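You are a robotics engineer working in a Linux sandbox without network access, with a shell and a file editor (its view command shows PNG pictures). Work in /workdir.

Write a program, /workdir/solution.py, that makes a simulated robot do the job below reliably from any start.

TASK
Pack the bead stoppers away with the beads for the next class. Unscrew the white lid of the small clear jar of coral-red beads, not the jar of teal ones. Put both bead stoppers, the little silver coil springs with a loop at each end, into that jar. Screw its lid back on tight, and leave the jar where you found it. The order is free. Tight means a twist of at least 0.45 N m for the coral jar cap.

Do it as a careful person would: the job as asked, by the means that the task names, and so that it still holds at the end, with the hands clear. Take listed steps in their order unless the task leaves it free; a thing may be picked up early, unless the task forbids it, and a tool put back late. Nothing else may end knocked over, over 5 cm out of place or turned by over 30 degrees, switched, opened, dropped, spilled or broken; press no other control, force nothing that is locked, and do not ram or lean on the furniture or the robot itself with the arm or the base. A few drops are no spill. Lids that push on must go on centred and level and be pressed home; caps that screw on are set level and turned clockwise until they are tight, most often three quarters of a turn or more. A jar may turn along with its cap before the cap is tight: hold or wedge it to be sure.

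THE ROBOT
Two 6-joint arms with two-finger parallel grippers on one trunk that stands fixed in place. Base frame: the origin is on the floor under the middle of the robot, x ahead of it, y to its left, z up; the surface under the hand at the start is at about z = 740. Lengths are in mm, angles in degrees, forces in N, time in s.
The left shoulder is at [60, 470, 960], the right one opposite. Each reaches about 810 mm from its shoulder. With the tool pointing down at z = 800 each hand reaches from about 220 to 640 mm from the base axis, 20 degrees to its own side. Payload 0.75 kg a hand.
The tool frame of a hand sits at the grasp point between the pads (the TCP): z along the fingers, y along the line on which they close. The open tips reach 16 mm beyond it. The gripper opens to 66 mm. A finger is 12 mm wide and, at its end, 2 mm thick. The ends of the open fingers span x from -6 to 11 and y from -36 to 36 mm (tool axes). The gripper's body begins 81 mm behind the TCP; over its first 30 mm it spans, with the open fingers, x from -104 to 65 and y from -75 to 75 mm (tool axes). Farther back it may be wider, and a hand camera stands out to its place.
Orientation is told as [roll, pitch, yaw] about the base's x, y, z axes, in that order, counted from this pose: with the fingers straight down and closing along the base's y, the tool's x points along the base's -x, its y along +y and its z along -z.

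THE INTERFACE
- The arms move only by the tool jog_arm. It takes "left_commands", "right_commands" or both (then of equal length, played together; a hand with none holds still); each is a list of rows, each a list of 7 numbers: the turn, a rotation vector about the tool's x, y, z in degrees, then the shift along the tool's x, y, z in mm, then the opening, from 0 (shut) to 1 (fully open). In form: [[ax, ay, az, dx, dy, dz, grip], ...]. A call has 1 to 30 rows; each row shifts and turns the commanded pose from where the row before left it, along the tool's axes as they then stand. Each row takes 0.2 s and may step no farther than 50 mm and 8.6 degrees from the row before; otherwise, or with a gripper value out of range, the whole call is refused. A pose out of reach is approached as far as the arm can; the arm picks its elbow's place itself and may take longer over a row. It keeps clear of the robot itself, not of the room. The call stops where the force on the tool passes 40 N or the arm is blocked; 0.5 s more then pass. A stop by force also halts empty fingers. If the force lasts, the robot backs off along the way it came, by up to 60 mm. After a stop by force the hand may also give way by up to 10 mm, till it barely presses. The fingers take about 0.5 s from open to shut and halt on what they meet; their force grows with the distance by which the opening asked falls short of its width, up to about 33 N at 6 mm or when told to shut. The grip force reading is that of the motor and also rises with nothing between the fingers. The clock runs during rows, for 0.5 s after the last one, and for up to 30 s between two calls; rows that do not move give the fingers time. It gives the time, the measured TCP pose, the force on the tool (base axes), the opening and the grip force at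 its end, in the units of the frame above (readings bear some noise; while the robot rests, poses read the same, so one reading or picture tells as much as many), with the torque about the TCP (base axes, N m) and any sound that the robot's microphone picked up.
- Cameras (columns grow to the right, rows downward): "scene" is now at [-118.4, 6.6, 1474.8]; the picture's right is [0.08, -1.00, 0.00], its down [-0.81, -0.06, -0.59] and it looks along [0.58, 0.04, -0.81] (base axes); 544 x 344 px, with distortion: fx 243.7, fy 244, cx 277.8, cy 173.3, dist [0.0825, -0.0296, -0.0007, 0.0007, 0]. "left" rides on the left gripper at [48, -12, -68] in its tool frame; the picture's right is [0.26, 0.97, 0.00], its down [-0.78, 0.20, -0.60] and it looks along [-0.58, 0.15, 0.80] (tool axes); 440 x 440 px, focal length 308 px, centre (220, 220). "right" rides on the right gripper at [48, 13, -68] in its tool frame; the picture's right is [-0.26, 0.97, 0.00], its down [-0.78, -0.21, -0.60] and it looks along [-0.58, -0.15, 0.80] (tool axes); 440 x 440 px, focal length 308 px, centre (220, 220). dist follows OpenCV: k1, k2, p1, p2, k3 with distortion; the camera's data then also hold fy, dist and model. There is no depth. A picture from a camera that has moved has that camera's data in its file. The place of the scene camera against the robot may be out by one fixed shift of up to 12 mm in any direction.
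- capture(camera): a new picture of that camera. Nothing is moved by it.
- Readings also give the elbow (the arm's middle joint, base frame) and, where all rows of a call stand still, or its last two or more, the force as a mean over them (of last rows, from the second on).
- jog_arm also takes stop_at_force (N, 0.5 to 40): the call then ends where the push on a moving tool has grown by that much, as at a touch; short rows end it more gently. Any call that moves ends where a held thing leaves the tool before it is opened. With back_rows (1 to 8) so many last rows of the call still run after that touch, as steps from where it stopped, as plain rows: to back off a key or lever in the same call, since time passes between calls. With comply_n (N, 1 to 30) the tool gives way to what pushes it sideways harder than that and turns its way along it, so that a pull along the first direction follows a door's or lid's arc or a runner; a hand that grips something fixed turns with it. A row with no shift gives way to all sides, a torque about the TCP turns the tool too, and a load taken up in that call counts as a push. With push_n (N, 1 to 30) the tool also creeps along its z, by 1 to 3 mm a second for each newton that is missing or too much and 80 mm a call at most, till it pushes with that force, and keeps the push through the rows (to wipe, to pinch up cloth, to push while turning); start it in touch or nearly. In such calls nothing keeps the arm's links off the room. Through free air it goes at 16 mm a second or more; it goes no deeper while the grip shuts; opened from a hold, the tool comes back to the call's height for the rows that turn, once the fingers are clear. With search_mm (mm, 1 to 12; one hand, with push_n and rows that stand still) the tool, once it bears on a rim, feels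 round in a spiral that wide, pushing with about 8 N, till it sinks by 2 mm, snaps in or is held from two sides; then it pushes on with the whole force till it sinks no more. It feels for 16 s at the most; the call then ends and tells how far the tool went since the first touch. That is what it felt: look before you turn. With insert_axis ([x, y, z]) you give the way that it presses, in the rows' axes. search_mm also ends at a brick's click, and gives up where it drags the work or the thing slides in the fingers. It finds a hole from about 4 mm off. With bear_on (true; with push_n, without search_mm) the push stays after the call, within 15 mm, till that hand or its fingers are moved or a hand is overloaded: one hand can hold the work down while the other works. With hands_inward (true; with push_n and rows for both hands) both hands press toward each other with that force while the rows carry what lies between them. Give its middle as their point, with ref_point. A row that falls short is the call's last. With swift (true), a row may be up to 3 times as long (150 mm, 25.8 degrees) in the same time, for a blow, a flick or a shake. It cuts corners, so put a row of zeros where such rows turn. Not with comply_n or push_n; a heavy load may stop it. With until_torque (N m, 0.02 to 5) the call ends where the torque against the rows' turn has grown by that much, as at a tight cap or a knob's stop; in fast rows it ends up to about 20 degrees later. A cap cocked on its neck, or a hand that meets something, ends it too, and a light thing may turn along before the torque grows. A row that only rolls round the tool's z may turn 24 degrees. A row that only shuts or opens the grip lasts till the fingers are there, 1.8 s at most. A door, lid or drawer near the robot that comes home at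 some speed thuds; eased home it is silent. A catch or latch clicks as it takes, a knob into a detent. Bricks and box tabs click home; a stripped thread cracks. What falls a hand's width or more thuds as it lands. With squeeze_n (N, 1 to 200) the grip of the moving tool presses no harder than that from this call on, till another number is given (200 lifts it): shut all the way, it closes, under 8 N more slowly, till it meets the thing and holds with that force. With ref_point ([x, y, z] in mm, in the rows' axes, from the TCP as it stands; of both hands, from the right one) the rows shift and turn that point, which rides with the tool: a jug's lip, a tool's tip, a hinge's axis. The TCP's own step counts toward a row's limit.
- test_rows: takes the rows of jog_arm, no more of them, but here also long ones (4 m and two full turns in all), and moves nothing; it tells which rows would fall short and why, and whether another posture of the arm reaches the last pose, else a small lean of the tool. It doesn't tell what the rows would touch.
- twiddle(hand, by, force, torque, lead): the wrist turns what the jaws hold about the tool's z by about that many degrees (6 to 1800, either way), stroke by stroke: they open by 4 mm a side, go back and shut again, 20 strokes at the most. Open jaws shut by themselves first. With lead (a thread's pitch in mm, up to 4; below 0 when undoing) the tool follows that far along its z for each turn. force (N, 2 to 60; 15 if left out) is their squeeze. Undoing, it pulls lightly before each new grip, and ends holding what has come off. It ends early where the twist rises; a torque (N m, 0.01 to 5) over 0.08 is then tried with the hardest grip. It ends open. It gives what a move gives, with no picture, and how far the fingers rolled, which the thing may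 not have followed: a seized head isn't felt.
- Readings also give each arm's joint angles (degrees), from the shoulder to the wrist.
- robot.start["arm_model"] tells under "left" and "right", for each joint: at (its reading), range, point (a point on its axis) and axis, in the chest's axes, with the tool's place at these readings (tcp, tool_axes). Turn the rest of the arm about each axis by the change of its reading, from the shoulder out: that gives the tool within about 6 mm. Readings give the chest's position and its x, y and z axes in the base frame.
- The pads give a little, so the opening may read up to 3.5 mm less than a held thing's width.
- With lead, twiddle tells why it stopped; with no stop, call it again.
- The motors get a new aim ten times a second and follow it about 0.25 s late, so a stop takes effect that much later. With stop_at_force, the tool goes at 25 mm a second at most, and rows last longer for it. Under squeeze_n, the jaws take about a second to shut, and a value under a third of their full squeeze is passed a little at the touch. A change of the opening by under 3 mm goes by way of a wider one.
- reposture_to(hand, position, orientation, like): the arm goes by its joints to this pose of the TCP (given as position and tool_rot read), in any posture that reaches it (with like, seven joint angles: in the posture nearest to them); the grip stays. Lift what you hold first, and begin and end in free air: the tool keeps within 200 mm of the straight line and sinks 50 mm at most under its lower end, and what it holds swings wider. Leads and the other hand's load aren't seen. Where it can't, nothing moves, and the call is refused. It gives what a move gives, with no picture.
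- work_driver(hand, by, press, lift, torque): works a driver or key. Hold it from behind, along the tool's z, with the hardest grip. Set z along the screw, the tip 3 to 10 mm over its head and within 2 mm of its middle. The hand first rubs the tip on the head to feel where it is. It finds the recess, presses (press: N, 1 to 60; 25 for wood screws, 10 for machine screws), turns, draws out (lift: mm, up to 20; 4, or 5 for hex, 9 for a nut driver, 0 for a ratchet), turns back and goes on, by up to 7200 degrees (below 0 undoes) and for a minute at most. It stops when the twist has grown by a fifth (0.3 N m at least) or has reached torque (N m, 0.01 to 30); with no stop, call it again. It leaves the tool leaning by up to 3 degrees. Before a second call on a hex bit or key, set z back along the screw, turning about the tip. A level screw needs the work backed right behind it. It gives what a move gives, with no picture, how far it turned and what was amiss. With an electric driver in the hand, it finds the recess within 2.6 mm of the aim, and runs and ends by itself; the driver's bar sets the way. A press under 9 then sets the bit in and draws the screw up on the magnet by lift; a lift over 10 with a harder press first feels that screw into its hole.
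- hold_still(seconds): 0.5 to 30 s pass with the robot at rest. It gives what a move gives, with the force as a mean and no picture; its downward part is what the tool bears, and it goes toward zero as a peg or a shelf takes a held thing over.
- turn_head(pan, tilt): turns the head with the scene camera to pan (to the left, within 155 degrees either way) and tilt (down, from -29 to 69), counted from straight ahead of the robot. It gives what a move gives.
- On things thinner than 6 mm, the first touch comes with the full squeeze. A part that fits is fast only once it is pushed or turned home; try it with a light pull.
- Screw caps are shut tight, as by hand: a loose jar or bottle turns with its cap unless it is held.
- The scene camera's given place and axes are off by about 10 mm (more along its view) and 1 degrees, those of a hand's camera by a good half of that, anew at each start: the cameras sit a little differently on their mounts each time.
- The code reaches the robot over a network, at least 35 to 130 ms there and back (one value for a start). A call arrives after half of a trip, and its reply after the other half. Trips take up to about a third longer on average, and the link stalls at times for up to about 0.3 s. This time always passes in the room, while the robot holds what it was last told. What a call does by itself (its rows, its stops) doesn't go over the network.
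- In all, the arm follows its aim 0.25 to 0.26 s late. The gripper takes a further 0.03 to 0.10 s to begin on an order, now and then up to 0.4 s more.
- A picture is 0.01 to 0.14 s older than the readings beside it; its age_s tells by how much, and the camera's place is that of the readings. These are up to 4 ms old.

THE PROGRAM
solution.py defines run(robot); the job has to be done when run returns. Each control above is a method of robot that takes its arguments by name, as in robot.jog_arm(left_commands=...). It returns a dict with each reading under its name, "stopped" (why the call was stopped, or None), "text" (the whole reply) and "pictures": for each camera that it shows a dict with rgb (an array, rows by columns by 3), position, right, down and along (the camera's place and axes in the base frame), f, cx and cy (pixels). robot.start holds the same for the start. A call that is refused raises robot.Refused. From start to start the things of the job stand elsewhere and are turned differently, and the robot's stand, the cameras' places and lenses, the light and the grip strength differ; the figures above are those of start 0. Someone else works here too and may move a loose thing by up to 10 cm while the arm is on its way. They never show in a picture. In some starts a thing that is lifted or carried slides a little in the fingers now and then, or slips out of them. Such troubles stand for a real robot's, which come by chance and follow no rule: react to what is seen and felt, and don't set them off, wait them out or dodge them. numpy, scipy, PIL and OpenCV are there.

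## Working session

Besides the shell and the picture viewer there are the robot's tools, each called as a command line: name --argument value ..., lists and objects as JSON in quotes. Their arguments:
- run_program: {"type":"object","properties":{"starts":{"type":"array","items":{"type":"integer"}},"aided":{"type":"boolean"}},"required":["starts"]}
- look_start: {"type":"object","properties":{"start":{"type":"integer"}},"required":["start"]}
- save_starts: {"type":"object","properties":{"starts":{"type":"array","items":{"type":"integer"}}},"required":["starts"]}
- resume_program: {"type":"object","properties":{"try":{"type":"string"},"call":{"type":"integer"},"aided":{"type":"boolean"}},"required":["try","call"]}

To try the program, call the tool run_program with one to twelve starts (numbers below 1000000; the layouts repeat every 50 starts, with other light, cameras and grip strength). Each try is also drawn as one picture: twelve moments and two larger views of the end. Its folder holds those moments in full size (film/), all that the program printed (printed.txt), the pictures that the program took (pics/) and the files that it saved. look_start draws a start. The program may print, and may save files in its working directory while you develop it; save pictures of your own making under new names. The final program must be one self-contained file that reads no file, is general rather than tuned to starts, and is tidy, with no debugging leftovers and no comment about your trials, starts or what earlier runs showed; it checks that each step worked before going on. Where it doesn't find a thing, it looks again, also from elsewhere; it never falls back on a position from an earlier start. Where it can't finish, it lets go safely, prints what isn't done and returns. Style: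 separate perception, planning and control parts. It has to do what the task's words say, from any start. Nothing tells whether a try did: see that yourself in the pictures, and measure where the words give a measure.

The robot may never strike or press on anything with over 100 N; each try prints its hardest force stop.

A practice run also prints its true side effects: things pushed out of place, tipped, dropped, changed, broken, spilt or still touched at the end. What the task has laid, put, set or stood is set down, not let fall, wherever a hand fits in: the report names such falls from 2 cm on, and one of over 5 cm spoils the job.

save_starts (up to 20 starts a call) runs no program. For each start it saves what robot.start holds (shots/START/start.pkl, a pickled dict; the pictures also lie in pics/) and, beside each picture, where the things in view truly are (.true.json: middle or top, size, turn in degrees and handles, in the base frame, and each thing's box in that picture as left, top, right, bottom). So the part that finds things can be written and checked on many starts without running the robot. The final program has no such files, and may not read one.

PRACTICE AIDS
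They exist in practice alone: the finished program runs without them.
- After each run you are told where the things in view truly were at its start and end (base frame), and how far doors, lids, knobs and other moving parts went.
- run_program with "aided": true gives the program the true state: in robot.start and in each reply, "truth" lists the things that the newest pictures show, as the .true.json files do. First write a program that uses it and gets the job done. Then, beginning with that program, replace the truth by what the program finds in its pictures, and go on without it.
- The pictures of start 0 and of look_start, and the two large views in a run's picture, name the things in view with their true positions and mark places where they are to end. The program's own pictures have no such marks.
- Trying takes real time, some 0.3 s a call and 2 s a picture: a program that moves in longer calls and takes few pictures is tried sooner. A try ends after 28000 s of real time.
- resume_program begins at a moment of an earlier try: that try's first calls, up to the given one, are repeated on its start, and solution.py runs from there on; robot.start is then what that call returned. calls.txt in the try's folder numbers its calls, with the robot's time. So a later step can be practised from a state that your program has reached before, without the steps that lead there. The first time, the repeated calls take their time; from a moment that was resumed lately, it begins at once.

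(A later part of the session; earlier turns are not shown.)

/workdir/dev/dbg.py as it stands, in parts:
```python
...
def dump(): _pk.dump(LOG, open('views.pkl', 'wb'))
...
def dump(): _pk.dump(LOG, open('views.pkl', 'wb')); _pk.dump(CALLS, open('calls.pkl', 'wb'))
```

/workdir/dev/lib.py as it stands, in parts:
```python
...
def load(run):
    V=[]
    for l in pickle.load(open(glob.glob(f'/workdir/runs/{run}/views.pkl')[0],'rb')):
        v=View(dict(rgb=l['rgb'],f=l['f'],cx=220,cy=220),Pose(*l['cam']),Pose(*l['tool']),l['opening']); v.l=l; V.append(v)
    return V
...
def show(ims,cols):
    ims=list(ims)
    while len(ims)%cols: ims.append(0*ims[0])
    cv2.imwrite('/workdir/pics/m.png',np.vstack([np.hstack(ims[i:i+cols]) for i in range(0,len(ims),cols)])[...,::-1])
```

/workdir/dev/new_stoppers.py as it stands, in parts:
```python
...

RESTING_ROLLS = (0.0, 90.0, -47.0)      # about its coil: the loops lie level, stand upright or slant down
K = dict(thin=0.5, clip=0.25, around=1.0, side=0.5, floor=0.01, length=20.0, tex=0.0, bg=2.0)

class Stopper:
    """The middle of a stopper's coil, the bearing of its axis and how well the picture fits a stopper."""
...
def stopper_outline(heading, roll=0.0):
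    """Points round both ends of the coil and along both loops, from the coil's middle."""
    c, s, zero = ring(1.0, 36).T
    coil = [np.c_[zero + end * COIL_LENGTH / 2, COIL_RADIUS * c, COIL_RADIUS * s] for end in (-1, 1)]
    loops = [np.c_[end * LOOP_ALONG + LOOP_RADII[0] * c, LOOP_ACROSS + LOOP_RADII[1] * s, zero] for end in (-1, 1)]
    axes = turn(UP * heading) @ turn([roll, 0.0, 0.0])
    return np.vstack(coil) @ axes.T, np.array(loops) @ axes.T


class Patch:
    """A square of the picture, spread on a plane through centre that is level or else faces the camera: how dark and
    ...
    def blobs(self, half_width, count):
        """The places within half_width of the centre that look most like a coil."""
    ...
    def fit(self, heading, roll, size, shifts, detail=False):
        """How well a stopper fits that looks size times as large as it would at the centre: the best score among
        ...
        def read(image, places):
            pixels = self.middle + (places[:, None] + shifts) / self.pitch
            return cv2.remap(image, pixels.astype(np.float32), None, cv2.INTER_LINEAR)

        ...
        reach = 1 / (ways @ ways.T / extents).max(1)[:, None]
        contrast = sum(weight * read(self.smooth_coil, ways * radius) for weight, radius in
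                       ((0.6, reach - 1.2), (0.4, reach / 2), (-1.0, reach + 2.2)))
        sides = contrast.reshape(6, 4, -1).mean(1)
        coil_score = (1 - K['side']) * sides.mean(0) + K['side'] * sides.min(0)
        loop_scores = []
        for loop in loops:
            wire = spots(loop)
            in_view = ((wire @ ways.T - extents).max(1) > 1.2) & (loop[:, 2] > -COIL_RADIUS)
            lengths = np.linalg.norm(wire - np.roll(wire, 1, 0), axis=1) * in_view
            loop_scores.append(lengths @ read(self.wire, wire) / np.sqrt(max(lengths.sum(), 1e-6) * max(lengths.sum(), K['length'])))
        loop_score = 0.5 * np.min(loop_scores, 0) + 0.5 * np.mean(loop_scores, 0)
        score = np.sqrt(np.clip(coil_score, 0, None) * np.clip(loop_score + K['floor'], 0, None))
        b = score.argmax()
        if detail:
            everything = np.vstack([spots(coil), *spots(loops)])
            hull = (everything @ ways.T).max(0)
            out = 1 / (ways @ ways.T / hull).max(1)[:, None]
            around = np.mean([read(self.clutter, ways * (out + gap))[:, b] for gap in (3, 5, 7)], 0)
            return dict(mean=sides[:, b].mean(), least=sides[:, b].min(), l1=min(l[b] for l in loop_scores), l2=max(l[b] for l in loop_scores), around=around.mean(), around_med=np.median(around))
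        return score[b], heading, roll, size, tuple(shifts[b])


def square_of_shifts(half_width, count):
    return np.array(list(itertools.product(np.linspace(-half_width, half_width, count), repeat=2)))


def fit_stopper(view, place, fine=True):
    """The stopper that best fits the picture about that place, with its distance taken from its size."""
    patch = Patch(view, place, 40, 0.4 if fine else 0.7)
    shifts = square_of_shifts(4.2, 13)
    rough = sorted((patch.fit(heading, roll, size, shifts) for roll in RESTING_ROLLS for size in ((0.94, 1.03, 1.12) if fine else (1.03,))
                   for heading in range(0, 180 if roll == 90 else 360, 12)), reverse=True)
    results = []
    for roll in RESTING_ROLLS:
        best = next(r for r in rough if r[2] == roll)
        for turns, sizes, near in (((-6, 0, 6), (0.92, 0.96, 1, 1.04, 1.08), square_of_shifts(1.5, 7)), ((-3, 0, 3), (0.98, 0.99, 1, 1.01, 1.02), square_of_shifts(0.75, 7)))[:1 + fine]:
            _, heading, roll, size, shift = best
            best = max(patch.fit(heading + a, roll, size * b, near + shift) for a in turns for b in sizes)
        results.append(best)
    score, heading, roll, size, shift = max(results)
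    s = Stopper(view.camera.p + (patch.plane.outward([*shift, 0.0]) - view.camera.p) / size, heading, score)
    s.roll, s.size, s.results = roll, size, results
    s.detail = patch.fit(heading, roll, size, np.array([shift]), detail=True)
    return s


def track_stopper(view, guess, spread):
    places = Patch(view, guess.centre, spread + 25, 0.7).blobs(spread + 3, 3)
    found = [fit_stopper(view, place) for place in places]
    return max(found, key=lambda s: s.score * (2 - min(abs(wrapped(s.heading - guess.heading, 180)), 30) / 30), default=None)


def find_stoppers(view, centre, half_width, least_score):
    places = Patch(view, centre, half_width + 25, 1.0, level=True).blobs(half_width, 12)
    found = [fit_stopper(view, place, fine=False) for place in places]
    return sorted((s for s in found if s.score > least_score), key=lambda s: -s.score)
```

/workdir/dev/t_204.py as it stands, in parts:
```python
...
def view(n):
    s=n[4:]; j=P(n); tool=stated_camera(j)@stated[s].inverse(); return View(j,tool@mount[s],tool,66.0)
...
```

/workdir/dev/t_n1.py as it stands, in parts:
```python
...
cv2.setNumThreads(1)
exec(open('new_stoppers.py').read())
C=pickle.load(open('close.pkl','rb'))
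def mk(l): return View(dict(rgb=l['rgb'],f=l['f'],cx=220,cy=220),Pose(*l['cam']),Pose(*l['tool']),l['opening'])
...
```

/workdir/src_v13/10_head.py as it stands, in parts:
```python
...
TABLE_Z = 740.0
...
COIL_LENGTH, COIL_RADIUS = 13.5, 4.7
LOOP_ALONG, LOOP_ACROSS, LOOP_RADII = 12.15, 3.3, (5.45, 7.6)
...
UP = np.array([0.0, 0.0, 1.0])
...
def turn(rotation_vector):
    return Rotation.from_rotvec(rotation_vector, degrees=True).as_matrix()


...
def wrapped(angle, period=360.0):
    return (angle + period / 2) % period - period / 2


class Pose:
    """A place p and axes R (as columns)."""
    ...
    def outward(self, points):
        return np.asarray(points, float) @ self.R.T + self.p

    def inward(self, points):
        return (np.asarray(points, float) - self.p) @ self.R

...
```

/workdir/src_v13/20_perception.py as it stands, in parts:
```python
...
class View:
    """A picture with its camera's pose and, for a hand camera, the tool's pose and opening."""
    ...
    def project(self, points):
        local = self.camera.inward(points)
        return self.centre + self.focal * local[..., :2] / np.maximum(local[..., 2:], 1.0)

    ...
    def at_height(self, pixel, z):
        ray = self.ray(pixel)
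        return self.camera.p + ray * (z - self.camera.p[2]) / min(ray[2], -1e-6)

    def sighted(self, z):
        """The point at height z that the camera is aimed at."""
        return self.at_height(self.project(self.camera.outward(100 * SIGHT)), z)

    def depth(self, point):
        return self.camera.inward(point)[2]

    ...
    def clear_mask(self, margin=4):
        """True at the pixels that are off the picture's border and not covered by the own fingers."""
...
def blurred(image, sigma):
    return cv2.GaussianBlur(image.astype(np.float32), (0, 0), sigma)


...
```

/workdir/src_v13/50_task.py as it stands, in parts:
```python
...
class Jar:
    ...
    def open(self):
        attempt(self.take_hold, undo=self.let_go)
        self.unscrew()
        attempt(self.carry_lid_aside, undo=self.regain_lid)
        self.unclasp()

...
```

View /workdir/pics/m.png

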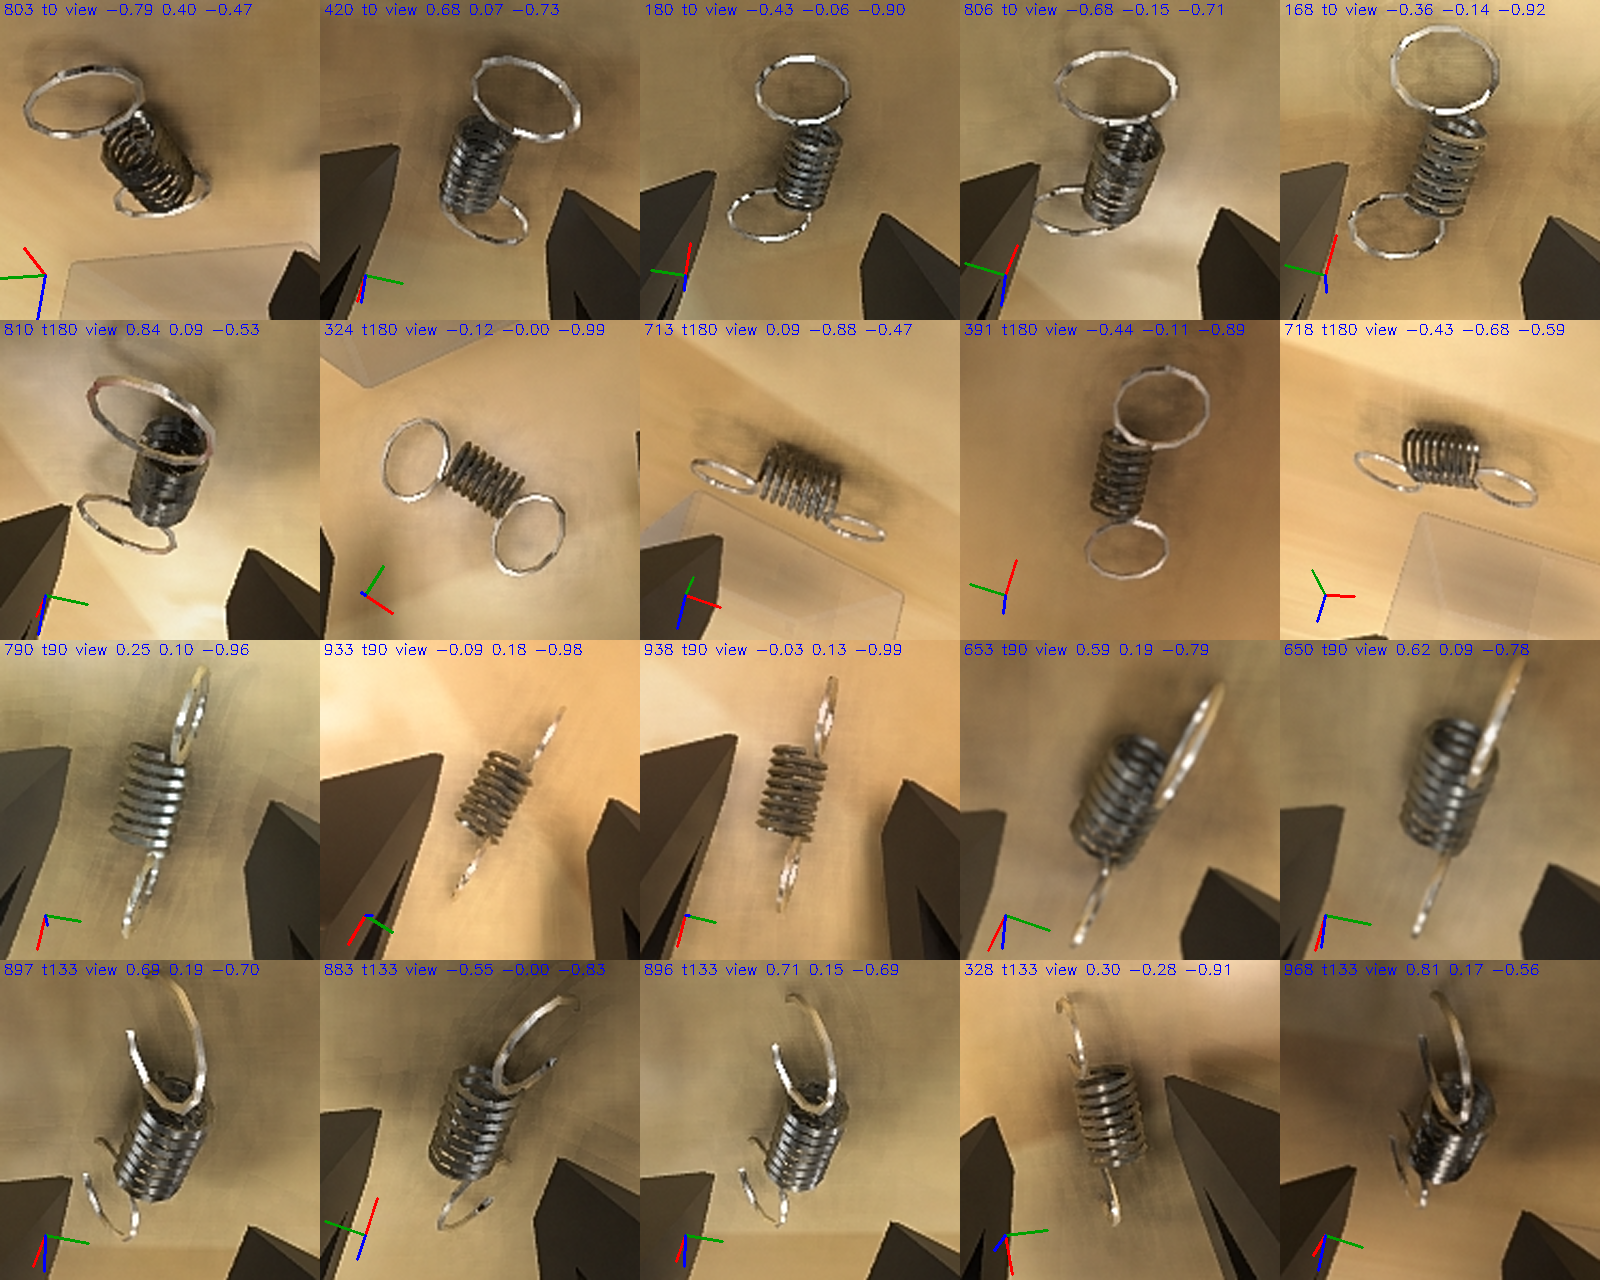

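```bash
cd /workdir/dev && python3 - <<'EOF'
s=open('new_stoppers.py').read()
s=s.replace("RESTING_ROLLS = (0.0, 90.0, -47.0)","RESTING_ROLLS = (0.0, 90.0, 180.0, -133.0)")
s=s.replace("tex=0.0, bg=2.0)","tex=0.0, bg=2.0, a=5.45, b=7.6, C=3.3, N=-2.0, rho=0.0, cut=4.7, L=13.5, R=4.7, d133=0.0, yawl=0.0, pitchl=0.0)")
s=s.replace("""    coil = [np.c_[zero + end * COIL_LENGTH / 2, COIL_RADIUS * c, COIL_RADIUS * s] for end in (-1, 1)]
    loops = [np.c_[end * LOOP_ALONG + LOOP_RADII[0] * c, LOOP_ACROSS + LOOP_RADII[1] * s, zero] for end in (-1, 1)]
    axes = turn(UP * heading) @ turn([roll, 0.0, 0.0])""","""    coil = [np.c_[zero + end * K['L'] / 2, K['R'] * c, K['R'] * s] for end in (-1, 1)]
    loops = [np.c_[end * (17.6 - K['a']) + K['a'] * c, K['C'] + K['b'] * s, K['N'] + K['b'] * s * np.tan(np.radians(K['rho'])) + end * K['a'] * c * np.tan(np.radians(K['pitchl']))] for end in (-1, 1)]
    axes = turn(UP * heading) @ turn([roll + K['d133'] * (roll == -133), 0.0, 0.0])""")
s=s.replace("(loop[:, 2] > -COIL_RADIUS)","(loop[:, 2] > -K['cut'])").replace("range(0, 180 if roll == 90 else 360, 12)","range(0, 360, 12)")
open('new_stoppers.py','w').write(s)
EOF
cat > t_n3.py <<'EOF'
from t_n1 import *
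R={i:r for i,_,r in pickle.load(open('close_new.pkl','rb'))}
ROLL={0:0.,180:180.,90:90.,133:-133.}
rng=np.random.default_rng(0); items=[]
for want in ROLL:
    ids=[i for i,r in R.items() if C[i]['tilt']==want and r and abs(wrapped(r.heading-C[i]['yaw'],180))<25 and C[i]['k']>0]
    items+=[(i,ROLL[want]) for i in rng.permutation(ids)[:16]]
PATCH={i:Patch(mk(C[i]['l']),R[i].centre,42,0.4) for i,_ in items}
def full(a):
    (i,roll),k=a; K.update(k); p=PATCH[i]
    best=max(p.fit(C[i]['yaw']+h,roll,s,square_of_shifts(4.8,17)) for h in (-6,-3,0,3,6) for s in np.arange(0.82,1.25,0.03))
    return best
def local(a):
    (i,roll),k,b=a; K.update(k); p=PATCH[i]
    return max(p.fit(b[1]+h,roll,b[3]*s,square_of_shifts(0.9,7)+b[4]) for h in (-1.5,0,1.5) for s in (0.985,1,1.015))
if __name__=='__main__':
    steps=dict(N=0.5,rho=5,C=0.4,a=0.25,b=0.25,d133=6,cut=0.8,L=0.6,R=0.3,pitchl=5)
    k={n:K[n] for n in steps}
    with Pool(2) as P:
        for it in range(5):
            B=P.map(full,[(x,k) for x in items]) if it in (0,2,4) else B
            B=P.map(local,[(x,k,b) for x,b in zip(items,B)]); cur=np.mean([b[0] for b in B])
            for n,st in steps.items():
                for sign in (1,-1):
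                    moved=False
                    for _ in range(4):
                        k2=dict(k); k2[n]+=sign*st*(1 if it<3 else 0.5)
                        B2=P.map(local,[(x,k2,b) for x,b in zip(items,B)]); v=np.mean([b[0] for b in B2])
                        if v<=cur+1e-5: break
                        k,B,cur,moved=k2,B2,v,True
                    if moved: break
            print(it,round(cur,4),{n:round(v,2) for n,v in k.items()},[round(float(np.mean([b[0] for b in B if b[2]==r])),3) for r in ROLL.values()],flush=True)
    for r in ROLL.values():
        print(r,'z',np.percentile([(lambda v:(v.camera.p+(PATCH[i].plane.outward([*b[4],0])-v.camera.p)/b[3])[2])(mk(C[i]['l'])) for (i,_),b in zip(items,B) if b[2]==r],[0,25,50,75,100]))
EOF
time python3 t_n3.py
```

```text
0 0.1383 {'N': -2.0, 'rho': 15.0, 'C': 4.1, 'a': 5.2, 'b': 7.35, 'd133': -6.0, 'cut': 5.5, 'L': 12.3, 'R': 4.7, 'pitchl': 0.0} [0.161, 0.158, 0.121, 0.124]
1 0.1405 {'N': -1.5, 'rho': 15.0, 'C': 3.7, 'a': 5.45, 'b': 7.1, 'd133': -6.0, 'cut': 5.5, 'L': 11.7, 'R': 4.4, 'pitchl': 0.0} [0.168, 0.157, 0.12, 0.126]
2 0.144 {'N': -1.5, 'rho': 15.0, 'C': 3.7, 'a': 5.45, 'b': 7.1, 'd133': 0.0, 'cut': 7.1, 'L': 12.3, 'R': 4.4, 'pitchl': 0.0} [0.169, 0.156, 0.129, 0.129]
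3 0.1443 {'N': -1.75, 'rho': 15.0, 'C': 3.7, 'a': 5.45, 'b': 7.22, 'd133': 0.0, 'cut': 7.1, 'L': 12.0, 'R': 4.4, 'pitchl': 0.0} [0.166, 0.159, 0.129, 0.131]
4 0.1441 {'N': -1.5, 'rho': 15.0, 'C': 3.5, 'a': 5.45, 'b': 7.35, 'd133': 0.0, 'cut': 7.1, 'L': 12.0, 'R': 4.4, 'pitchl': 0.0} [0.169, 0.155, 0.128, 0.131]
0.0 z [746.7 748.1 749.6 750.6 754. ]
180.0 z [744.8 746.7 749.3 752.3 754.9]
90.0 z [711.  739.4 744.5 746.4 750.7]
-133.0 z [748.7 749.9 751.1 752.5 754.9]
real	0m32.166s
user	0m58.707s
sys	0m0.659s
```

```bash
cd /workdir/dev && python3 - <<'EOF'
import re
s=open('new_stoppers.py').read()
s=s.replace("RESTING_ROLLS = (0.0, 90.0, 180.0, -133.0)","RESTING_ROLLS = (15.0, 105.0, 195.0, 242.0)")
s=s.replace("a=5.45, b=7.6, C=3.3, N=-2.0, rho=0.0, cut=4.7, L=13.5, R=4.7","a=5.45, b=7.6, C=3.0, N=-2.35, rho=0.0, cut=6.2, L=12.5, R=4.5")
open('new_stoppers.py','w').write(s)
EOF
time python3 t_n1.py some
```

```text
flat 114 none 0 head [3. 5. 7. 7.] >15: 0 old [ 3.  33.9 90. ] 19 score [ 7.9 11.9 14.7 17.8] rolls [96, 0, 18, 0]
   vs old [ 0.5 -0.1 -2.3] [2.6 2.  8.3] z [735.4 736.7 750.7 754.8 757.3]
90 35 none 0 head [ 2.   4.6 58.5 66. ] >15: 2 old [ 4.  59.8 75.7] 6 score [ 8.8  9.4 10.3 12.8] rolls [0, 34, 0, 1]
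   vs old [-1.6 -0.2  3.9] [ 8.7  1.8 14.2] z [719.2 728.  743.  750.4 754.3]
133 67 none 0 head [ 3.  5.  6. 28.] >15: 1 old [ 3.  10.2 90. ] 5 score [ 9.8 10.  10.8 12.9] rolls [0, 20, 2, 45]
   vs old [ 1.8 -0.7 -2.5] [ 8.3  1.7 16.8] z [721.2 726.2 747.5 758.5 761.2]
absent [None, 0.05, 0.05, 0.03, 0.05, None, 0.03] time 0.8675221776367715
real	1m39.231s
user	3m13.730s
sys	0m1.367s
```

View /workdir/pics/m.png

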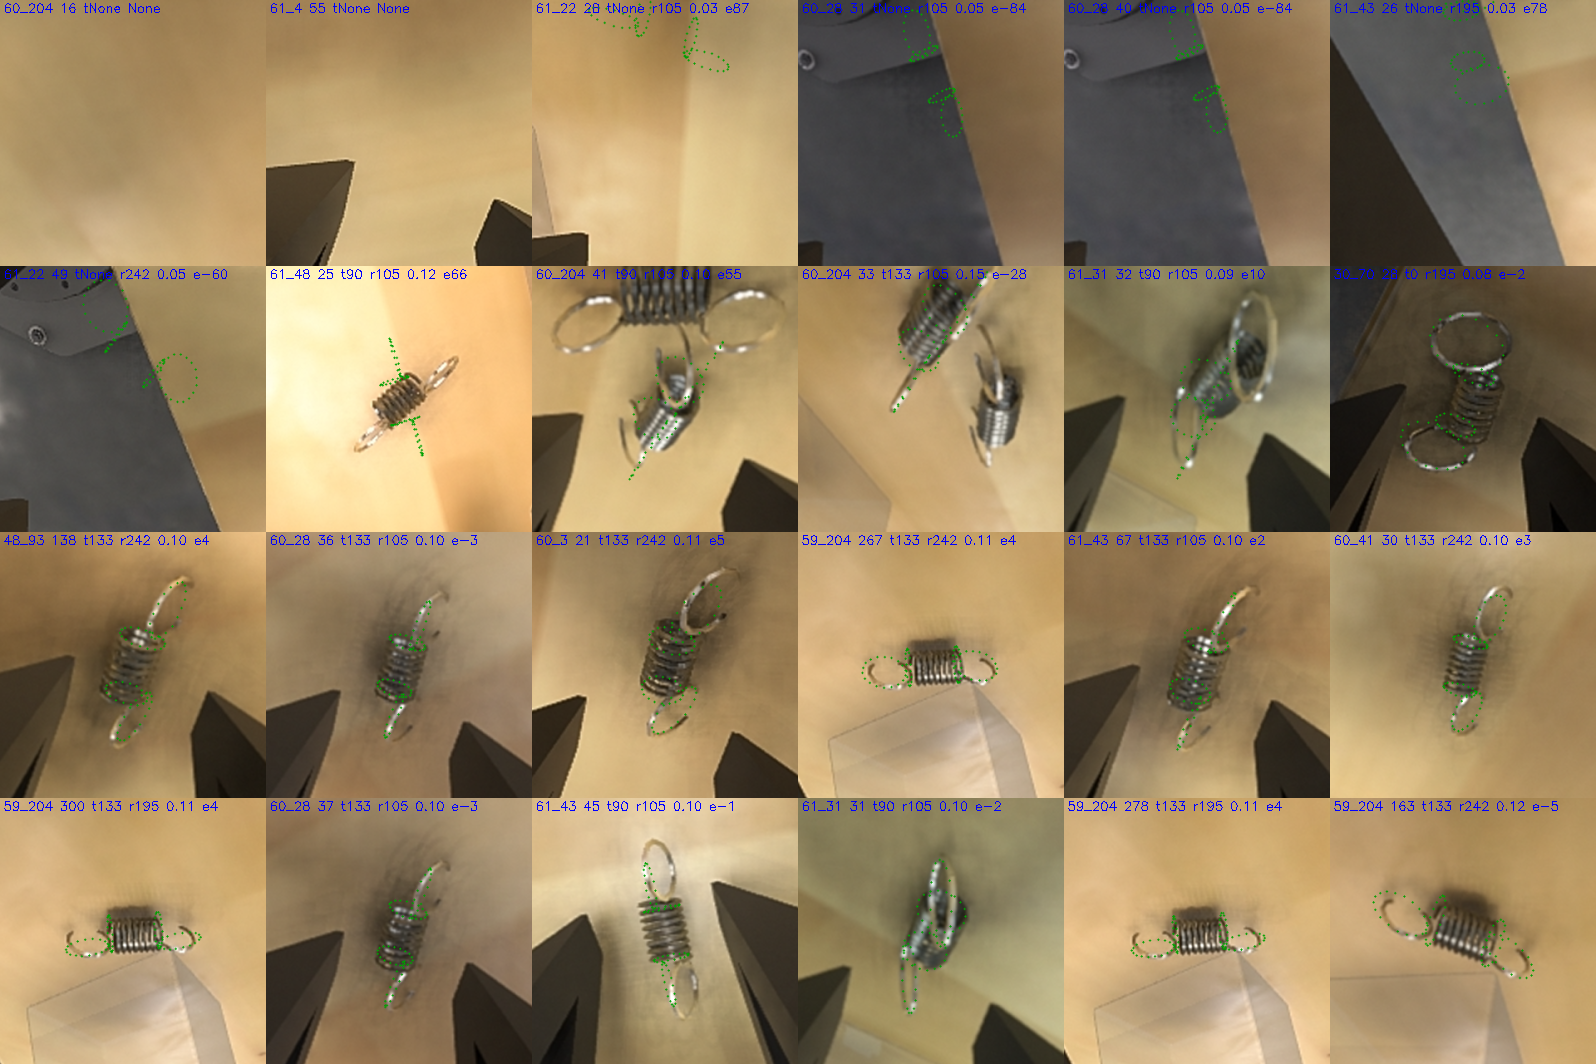

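```bash
cd /workdir/dev && python3 - <<'EOF'
s=open('new_stoppers.py').read()
a=s.index("def fit_stopper"); b=s.index("def track_stopper")
s=s[:a]+'''def fit_stopper(view, place, fine=True):
    """The stopper that best fits the picture about that place, with its distance taken from its size."""
    patch = Patch(view, place, 44, 0.4 if fine else 0.7)

    def fit(heading, roll, size, shifts):
        score, *rest = patch.fit(heading, roll, size, shifts)
        z = view.camera.p[2] + patch.sight[2] / size
        return score / (1 + ((z - 749) / K['prior']) ** 2), *rest

    shifts = square_of_shifts(4.2, 13)
    best = max(fit(heading, roll, size, shifts) for roll in RESTING_ROLLS for size in ((0.88, 0.96, 1.04, 1.13) if fine else (1.02,))
                   for heading in np.arange(0, 360, K['step']))
    for turns, sizes, near in (((-4, 0, 4), (0.92, 0.96, 1, 1.04, 1.08), square_of_shifts(1.5, 7)), ((-2, 0, 2), (0.98, 0.99, 1, 1.01, 1.02), square_of_shifts(0.75, 7)))[:1 + fine]:
        _, heading, roll, size, shift = best
        best = max(fit(heading + a, roll, size * b, near + shift) for a in turns for b in sizes)
    score, heading, roll, size, shift = best
    s = Stopper(view.camera.p + (patch.plane.outward([*shift, 0.0]) - view.camera.p) / size, heading, score)
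    s.roll, s.size, s.place = roll, size, place
    s.detail = patch.fit(heading, roll, size, np.array([shift]), detail=True)
    return s


'''+s[b:]
s=s.replace("K = dict(","K = dict(prior=45.0, step=7.5, ")
open('new_stoppers.py','w').write(s)
EOF
cat > mk_far.py <<'EOF'
from lib import *
import re,os
F=[]
for d in sorted(glob.glob('/workdir/runs/0[4-6]*_start*')):
    if not (os.path.exists(d+'/views.pkl') and os.path.exists(d+'/trace.txt')): continue
    L=pickle.load(open(d+'/views.pkl','rb'))
    if not any(l['truth'] for l in L): continue
    ids=[int(m[1]) for line in open(d+'/trace.txt') if (m:=re.match(r'\d+ note .* v(\d+)',line))]
    for n,i in enumerate(ids):
        l=dict(L[i]); T=l['truth'] or []
        l['others']=[t for t in T if 'stopper' not in t['name']]; l['truth']=[t for t in T if 'stopper' in t['name']]; l['name']=os.path.basename(d); l['i']=i; l['half']=220 if i==0 else 160
        F.append(l)
pickle.dump(F,open('far.pkl','wb'))
import collections; print(len(F),collections.Counter(l['name'][:3] for l in F))
EOF
python3 mk_far.py; time python3 t_n1.py some
```

```text
566 Counter({'061': 211, '060': 87, '048': 67, '051': 49, '053': 41, '050': 36, '045': 34, '054': 25, '058': 12, '057': 4})
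flat 114 none 0 head [3.  5.5 6.5 7. ] >15: 0 old [ 3.  33.9 90. ] 19 score [ 7.7 12.  14.3 17.1] rolls [94, 0, 20, 0]
   vs old [ 0.4 -0.  -2. ] [2.5 2.  8.3] z [737.2 737.8 750.5 754.7 757.9]
90 35 none 0 head [ 1.5  4.  21.2 55.5] >15: 1 old [ 4.  59.8 75.7] 6 score [10.3 10.3 10.5 12.9] rolls [0, 34, 0, 1]
   vs old [ 0.2 -0.4  0.2] [4.2 1.5 6.9] z [737.4 740.7 744.9 751.4 752.8]
133 67 none 0 head [ 3.5  5.7  9.  28.5] >15: 1 old [ 3.  10.2 90. ] 5 score [10.  10.3 10.6 12.8] rolls [0, 20, 4, 43]
   vs old [ 2.4 -0.8 -3.7] [ 7.2  1.5 12.4] z [737.  741.5 748.5 755.2 756. ]
absent [None, 0.05, 0.05, 0.03, 0.04, None, 0.03] time 2.101093674964126
real	4m7.131s
user	7m48.815s
sys	0m1.664s
```

```bash
cd /workdir/dev && cat > t_f1.py <<'EOF'
from lib import *
from multiprocessing import Pool
cv2.setNumThreads(1)
old_find=find_stoppers
exec(open('new_stoppers.py').read())
F=pickle.load(open('far.pkl','rb'))
def mk(l): return View(dict(rgb=l['rgb'],f=l['f'],cx=220,cy=220),Pose(*l['cam']),Pose(*l['tool']),l['opening'])
def one(k):
    l=F[k]; v=mk(l); c=v.sighted(TABLE_Z+COIL_RADIUS); t=time.process_time()
    f=find_stoppers(v,c,l['half'],0.0); return k,f,time.process_time()-t
if __name__=='__main__':
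    for a in sys.argv[2:]: K[a.split('=')[0]]=float(a.split('=')[1])
    with Pool(2) as P: R=P.map(one,range(0,len(F),int(sys.argv[1])),4)
    pickle.dump(R,open('far_new.pkl','wb')); print(np.mean([r[2] for r in R]),np.mean([len(r[1]) for r in R]))
EOF
time python3 t_f1.py 1
cat > t_f2.py <<'EOF'
from t_f1 import *
R=pickle.load(open('far_new.pkl','rb'))
def label(R):
    pos,neg,missed=[],[],[]
    for k,f,_ in R:
        l=F[k]; v=mk(l); c=v.sighted(744.7); used=set()
        for t in l['truth']:
            p=np.array(t['centre']); q=v.at_height(v.project(p),744.7); u=v.project(p)
            near=sorted([j for j,s in enumerate(f) if np.linalg.norm((s.place-q)[:2])<48 and j not in used],key=lambda j:-f[j].score)[:1]; used|=set(near)
            if p[2]>752: continue
            plain=np.abs(p-c).max()<l['half']-30 and u.min()>25 and u.max()<415 and v.clear_mask(14)[int(u[1]),int(u[0])] and v.depth(p)<360
            if near: f[near[0]].t=t; f[near[0]].k=k; f[near[0]].plain=plain; pos.append(f[near[0]])
            elif plain: missed.append((k,p))
        for j,s in enumerate(f):
            if j not in used: s.k=k; neg.append(s)
    return pos,neg,missed
def crop(k,p,txt):
    l=F[k]; u=np.clip(mk(l).project(p),50,390).astype(int)
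    im=cv2.resize(l['rgb'][u[1]-50:u[1]+50,u[0]-50:u[0]+50],(200,200),interpolation=cv2.INTER_CUBIC); cv2.putText(im,f"{l['name'][1:].replace('start','')} {l['i']} {txt}",(3,12),0,0.42,(0,0,255),1); return im
if __name__=='__main__':
    pos,neg,missed=label(R); P=[s for s in pos if s.plain]; print(len(pos),len(P),len(neg),len(missed))
    for key in ('mean','least','l1','l2','around','around_med'):
        print(key,np.percentile([s.detail[key]*100 for s in P],[1,5,25,50,75,95,99]),np.percentile([s.detail[key]*100 for s in neg if s.score>0.07],[1,5,25,50,75,95,99]))
    for w in (0,0.5,1,1.5):
        g=lambda s:s.score-w*s.detail['around']
        p=np.array([g(s) for s in P]); n=np.sort([g(s) for s in neg])[::-1]
        print(w,'pos',np.percentile(p*100,[1,2,5,10,50]),'neg',n[[0,2,5,10,20,50]]*100)
    g=lambda s:s.score-1.0*s.detail['around']
    show([crop(k,p,'missed') for k,p in missed[:8]]+[crop(s.k,s.centre,f"t{s.t['tilt']} {g(s):.3f}") for s in sorted(P,key=g)[:24-len(missed[:8])]]+[crop(s.k,s.centre,f"FALSE {g(s):.3f}") for s in sorted(neg,key=g)[::-1][:24]],8)
EOF
python3 t_f2.py
```

```text
Still running in the background as job /tmp/bash_jobs.1000/c89af8f060ce (pid 17936).
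```

```bash
cat /tmp/bash_jobs.1000/c89af8f060ce/stdout /tmp/bash_jobs.1000/c89af8f060ce/stderr
```

```text
3.0220005151660785 11.918727915194346
671 461 6054 3
mean [26.2 29.5 32.9 35.6 37.5 40.6 42.1] [11.8 16.4 20.2 27.8 36.  45.1 49.3]
least [15.1 22.  26.7 29.3 31.9 35.1 36.8] [ 1.1  5.4  9.9 13.8 19.6 33.9 38.5]
l1 [1.5 2.9 4.5 6.1 7.2 8.5 9.3] [-0.2  0.1  1.3  2.4  3.3  5.1  6.2]
l2 [ 3.   3.7  5.5  6.9  8.2  9.5 10.8] [1.2 1.7 2.9 3.7 4.8 7.9 9.8]
around [0.1 0.2 0.4 0.8 1.4 3.7 7.2] [ 2.5  3.7  5.7 11.6 14.9 20.7 25.1]
around_med [0.  0.  0.  0.  0.4 1.5 3.2] [ 0.   0.   0.6  8.7 20.  20.  21.8]
0 pos [ 9.   9.5 10.9 12.  14.9] neg [16.8 16.2 15.4 15.1 14.4 13.8]
0.5 pos [ 5.9  7.9  9.4 11.  14.4] neg [16.5 14.6 13.7 12.8 10.8  7.6]
1 pos [ 2.   6.2  7.9 10.  13.9] neg [16.3 14.1 13.2 12.   9.1  5.1]
1.5 pos [-1.6  4.4  6.2  9.  13.6] neg [16.  13.5 12.7 11.5  7.2  3.6]

real	15m2.837s
user	28m30.046s
sys	0m3.700s
```

View /workdir/pics/m.png

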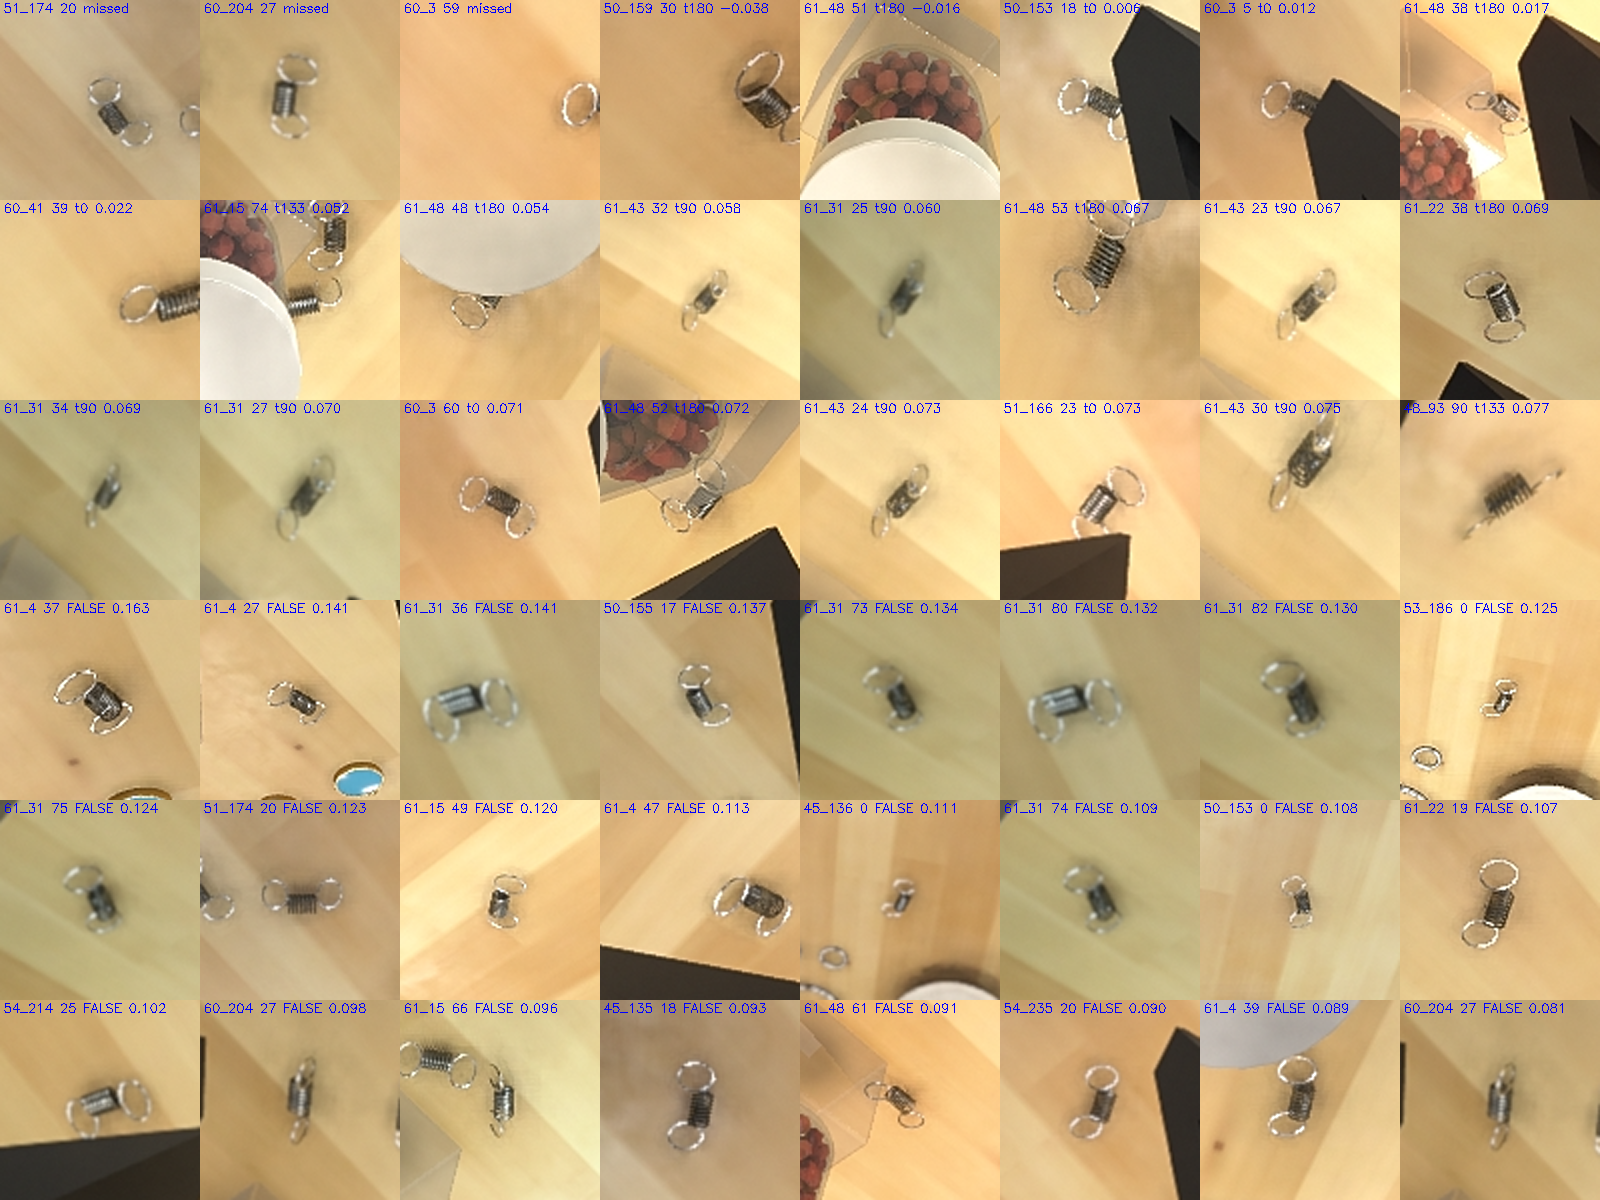

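```bash
cd /workdir/dev && cat > t_f3.py <<'EOF'
from t_f2 import *
pos,neg,missed=label(R); P=[s for s in pos if s.plain]
g=lambda s:s.score-1.0*s.detail['around']
show([crop(s.k,s.centre,f"F {g(s):.3f}") for s in sorted(neg,key=g)[::-1][24:72]],8)
def ranks(k):
    l=F[k]; v=mk(l); p=Patch(v,v.sighted(744.7),l['half']+25,1.0,level=True); out=[]
    a=p.blobs(l['half'],30)
    sm=blurred(p.coil,2.5); n=sm.shape[0]
    blob=sm-blurred(p.coil,8)-1.0*blurred(p.clutter,14)
    blob*=p.on_wood&(np.abs(p.plane.inward(p.points)).max(2)<=l['half'])
    b=[];vals=[]
    while len(b)<30 and blob.max()>0.0:
        vals.append(blob.max()); b.append(p.points[np.unravel_index(blob.argmax(),blob.shape)]); blob[np.linalg.norm(p.points-b[-1],axis=2)<11]=0
    for s in pos:
        if s.k==k and g(s)>0.05:
            ra=next((j for j,x in enumerate(a) if np.linalg.norm(x-s.place)<5),99); rb=next((j for j,x in enumerate(b) if np.linalg.norm(x-s.place)<5),99)
            out.append((ra,rb,vals[rb] if rb<99 else 0,sum(np.array(vals)>0.05)))
    return out
with Pool(2) as Pl: X=np.array(sum(Pl.map(ranks,range(0,len(F),2),8),[]))
print(len(X),np.percentile(X[:,0],[50,90,97,99,100]),np.percentile(X[:,1],[50,90,97,99,100]),np.percentile(X[:,2]*100,[0,1,5,50]),np.percentile(X[:,3],[50,90,100]))
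h=np.array([abs(wrapped(s.heading-s.t['yaw'],180)) for s in P if g(s)>0.06]); print('heading',np.percentile(h,[50,90,97,99,100]))
EOF
time python3 t_f3.py
```

```text
Traceback (most recent call last):
  File "/workdir/dev/t_f3.py", line 1, in <module>
    from t_f2 import *
  File "/workdir/dev/t_f2.py", line 2, in <module>
    R=pickle.load(open('far_new.pkl','rb'))
AttributeError: Can't get attribute 'Stopper' on <module '__main__' from '/workdir/dev/t_f3.py'>

real	0m1.064s
user	0m0.946s
sys	0m0.301s
```

View /workdir/pics/m.png

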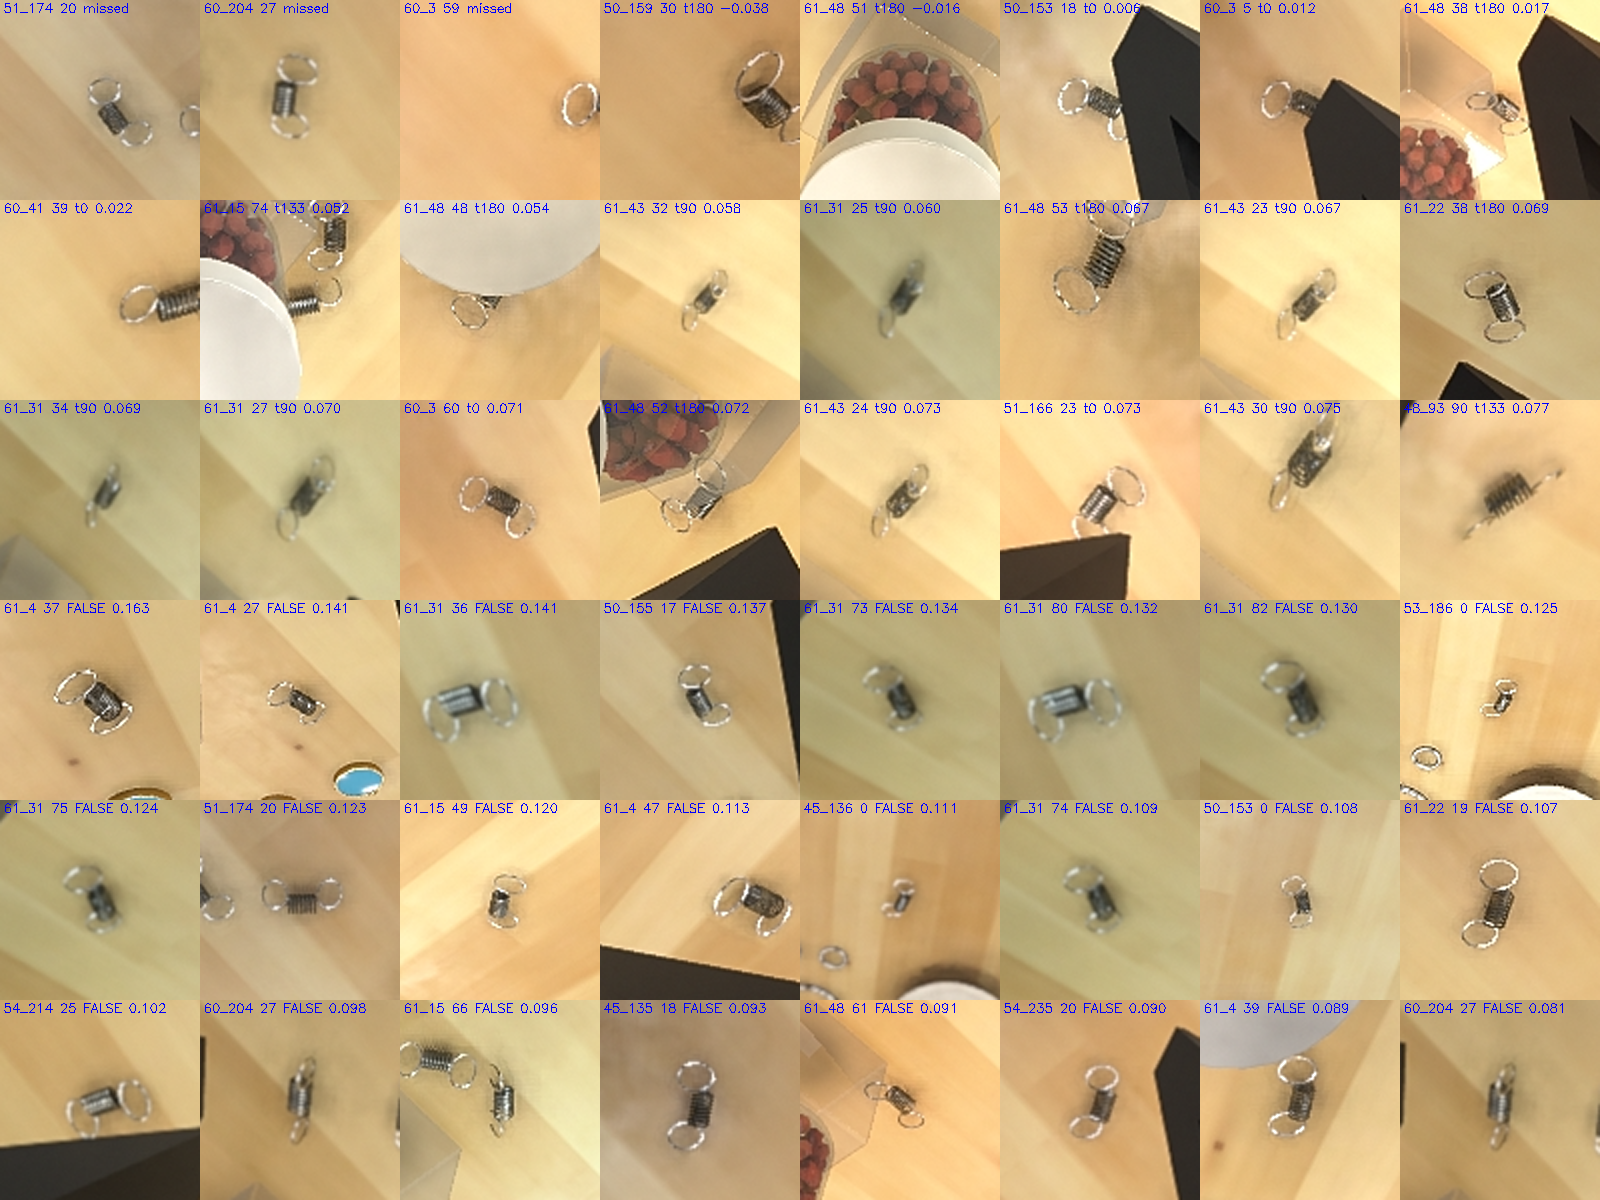

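```bash
cd /workdir/dev && sed -i '1i from t_f1 import Stopper' t_f3.py && time python3 t_f3.py
```

```text
319 [ 2.  5.  8.  9. 11.] [ 1.  3.  4.  7. 99.] [ 0.  14.1 19.5 24.7] [20. 30. 30.]
heading [ 1.5  4.5 18.6 38.5 59.5]
real	1m0.261s
user	1m52.065s
sys	0m3.351s
```

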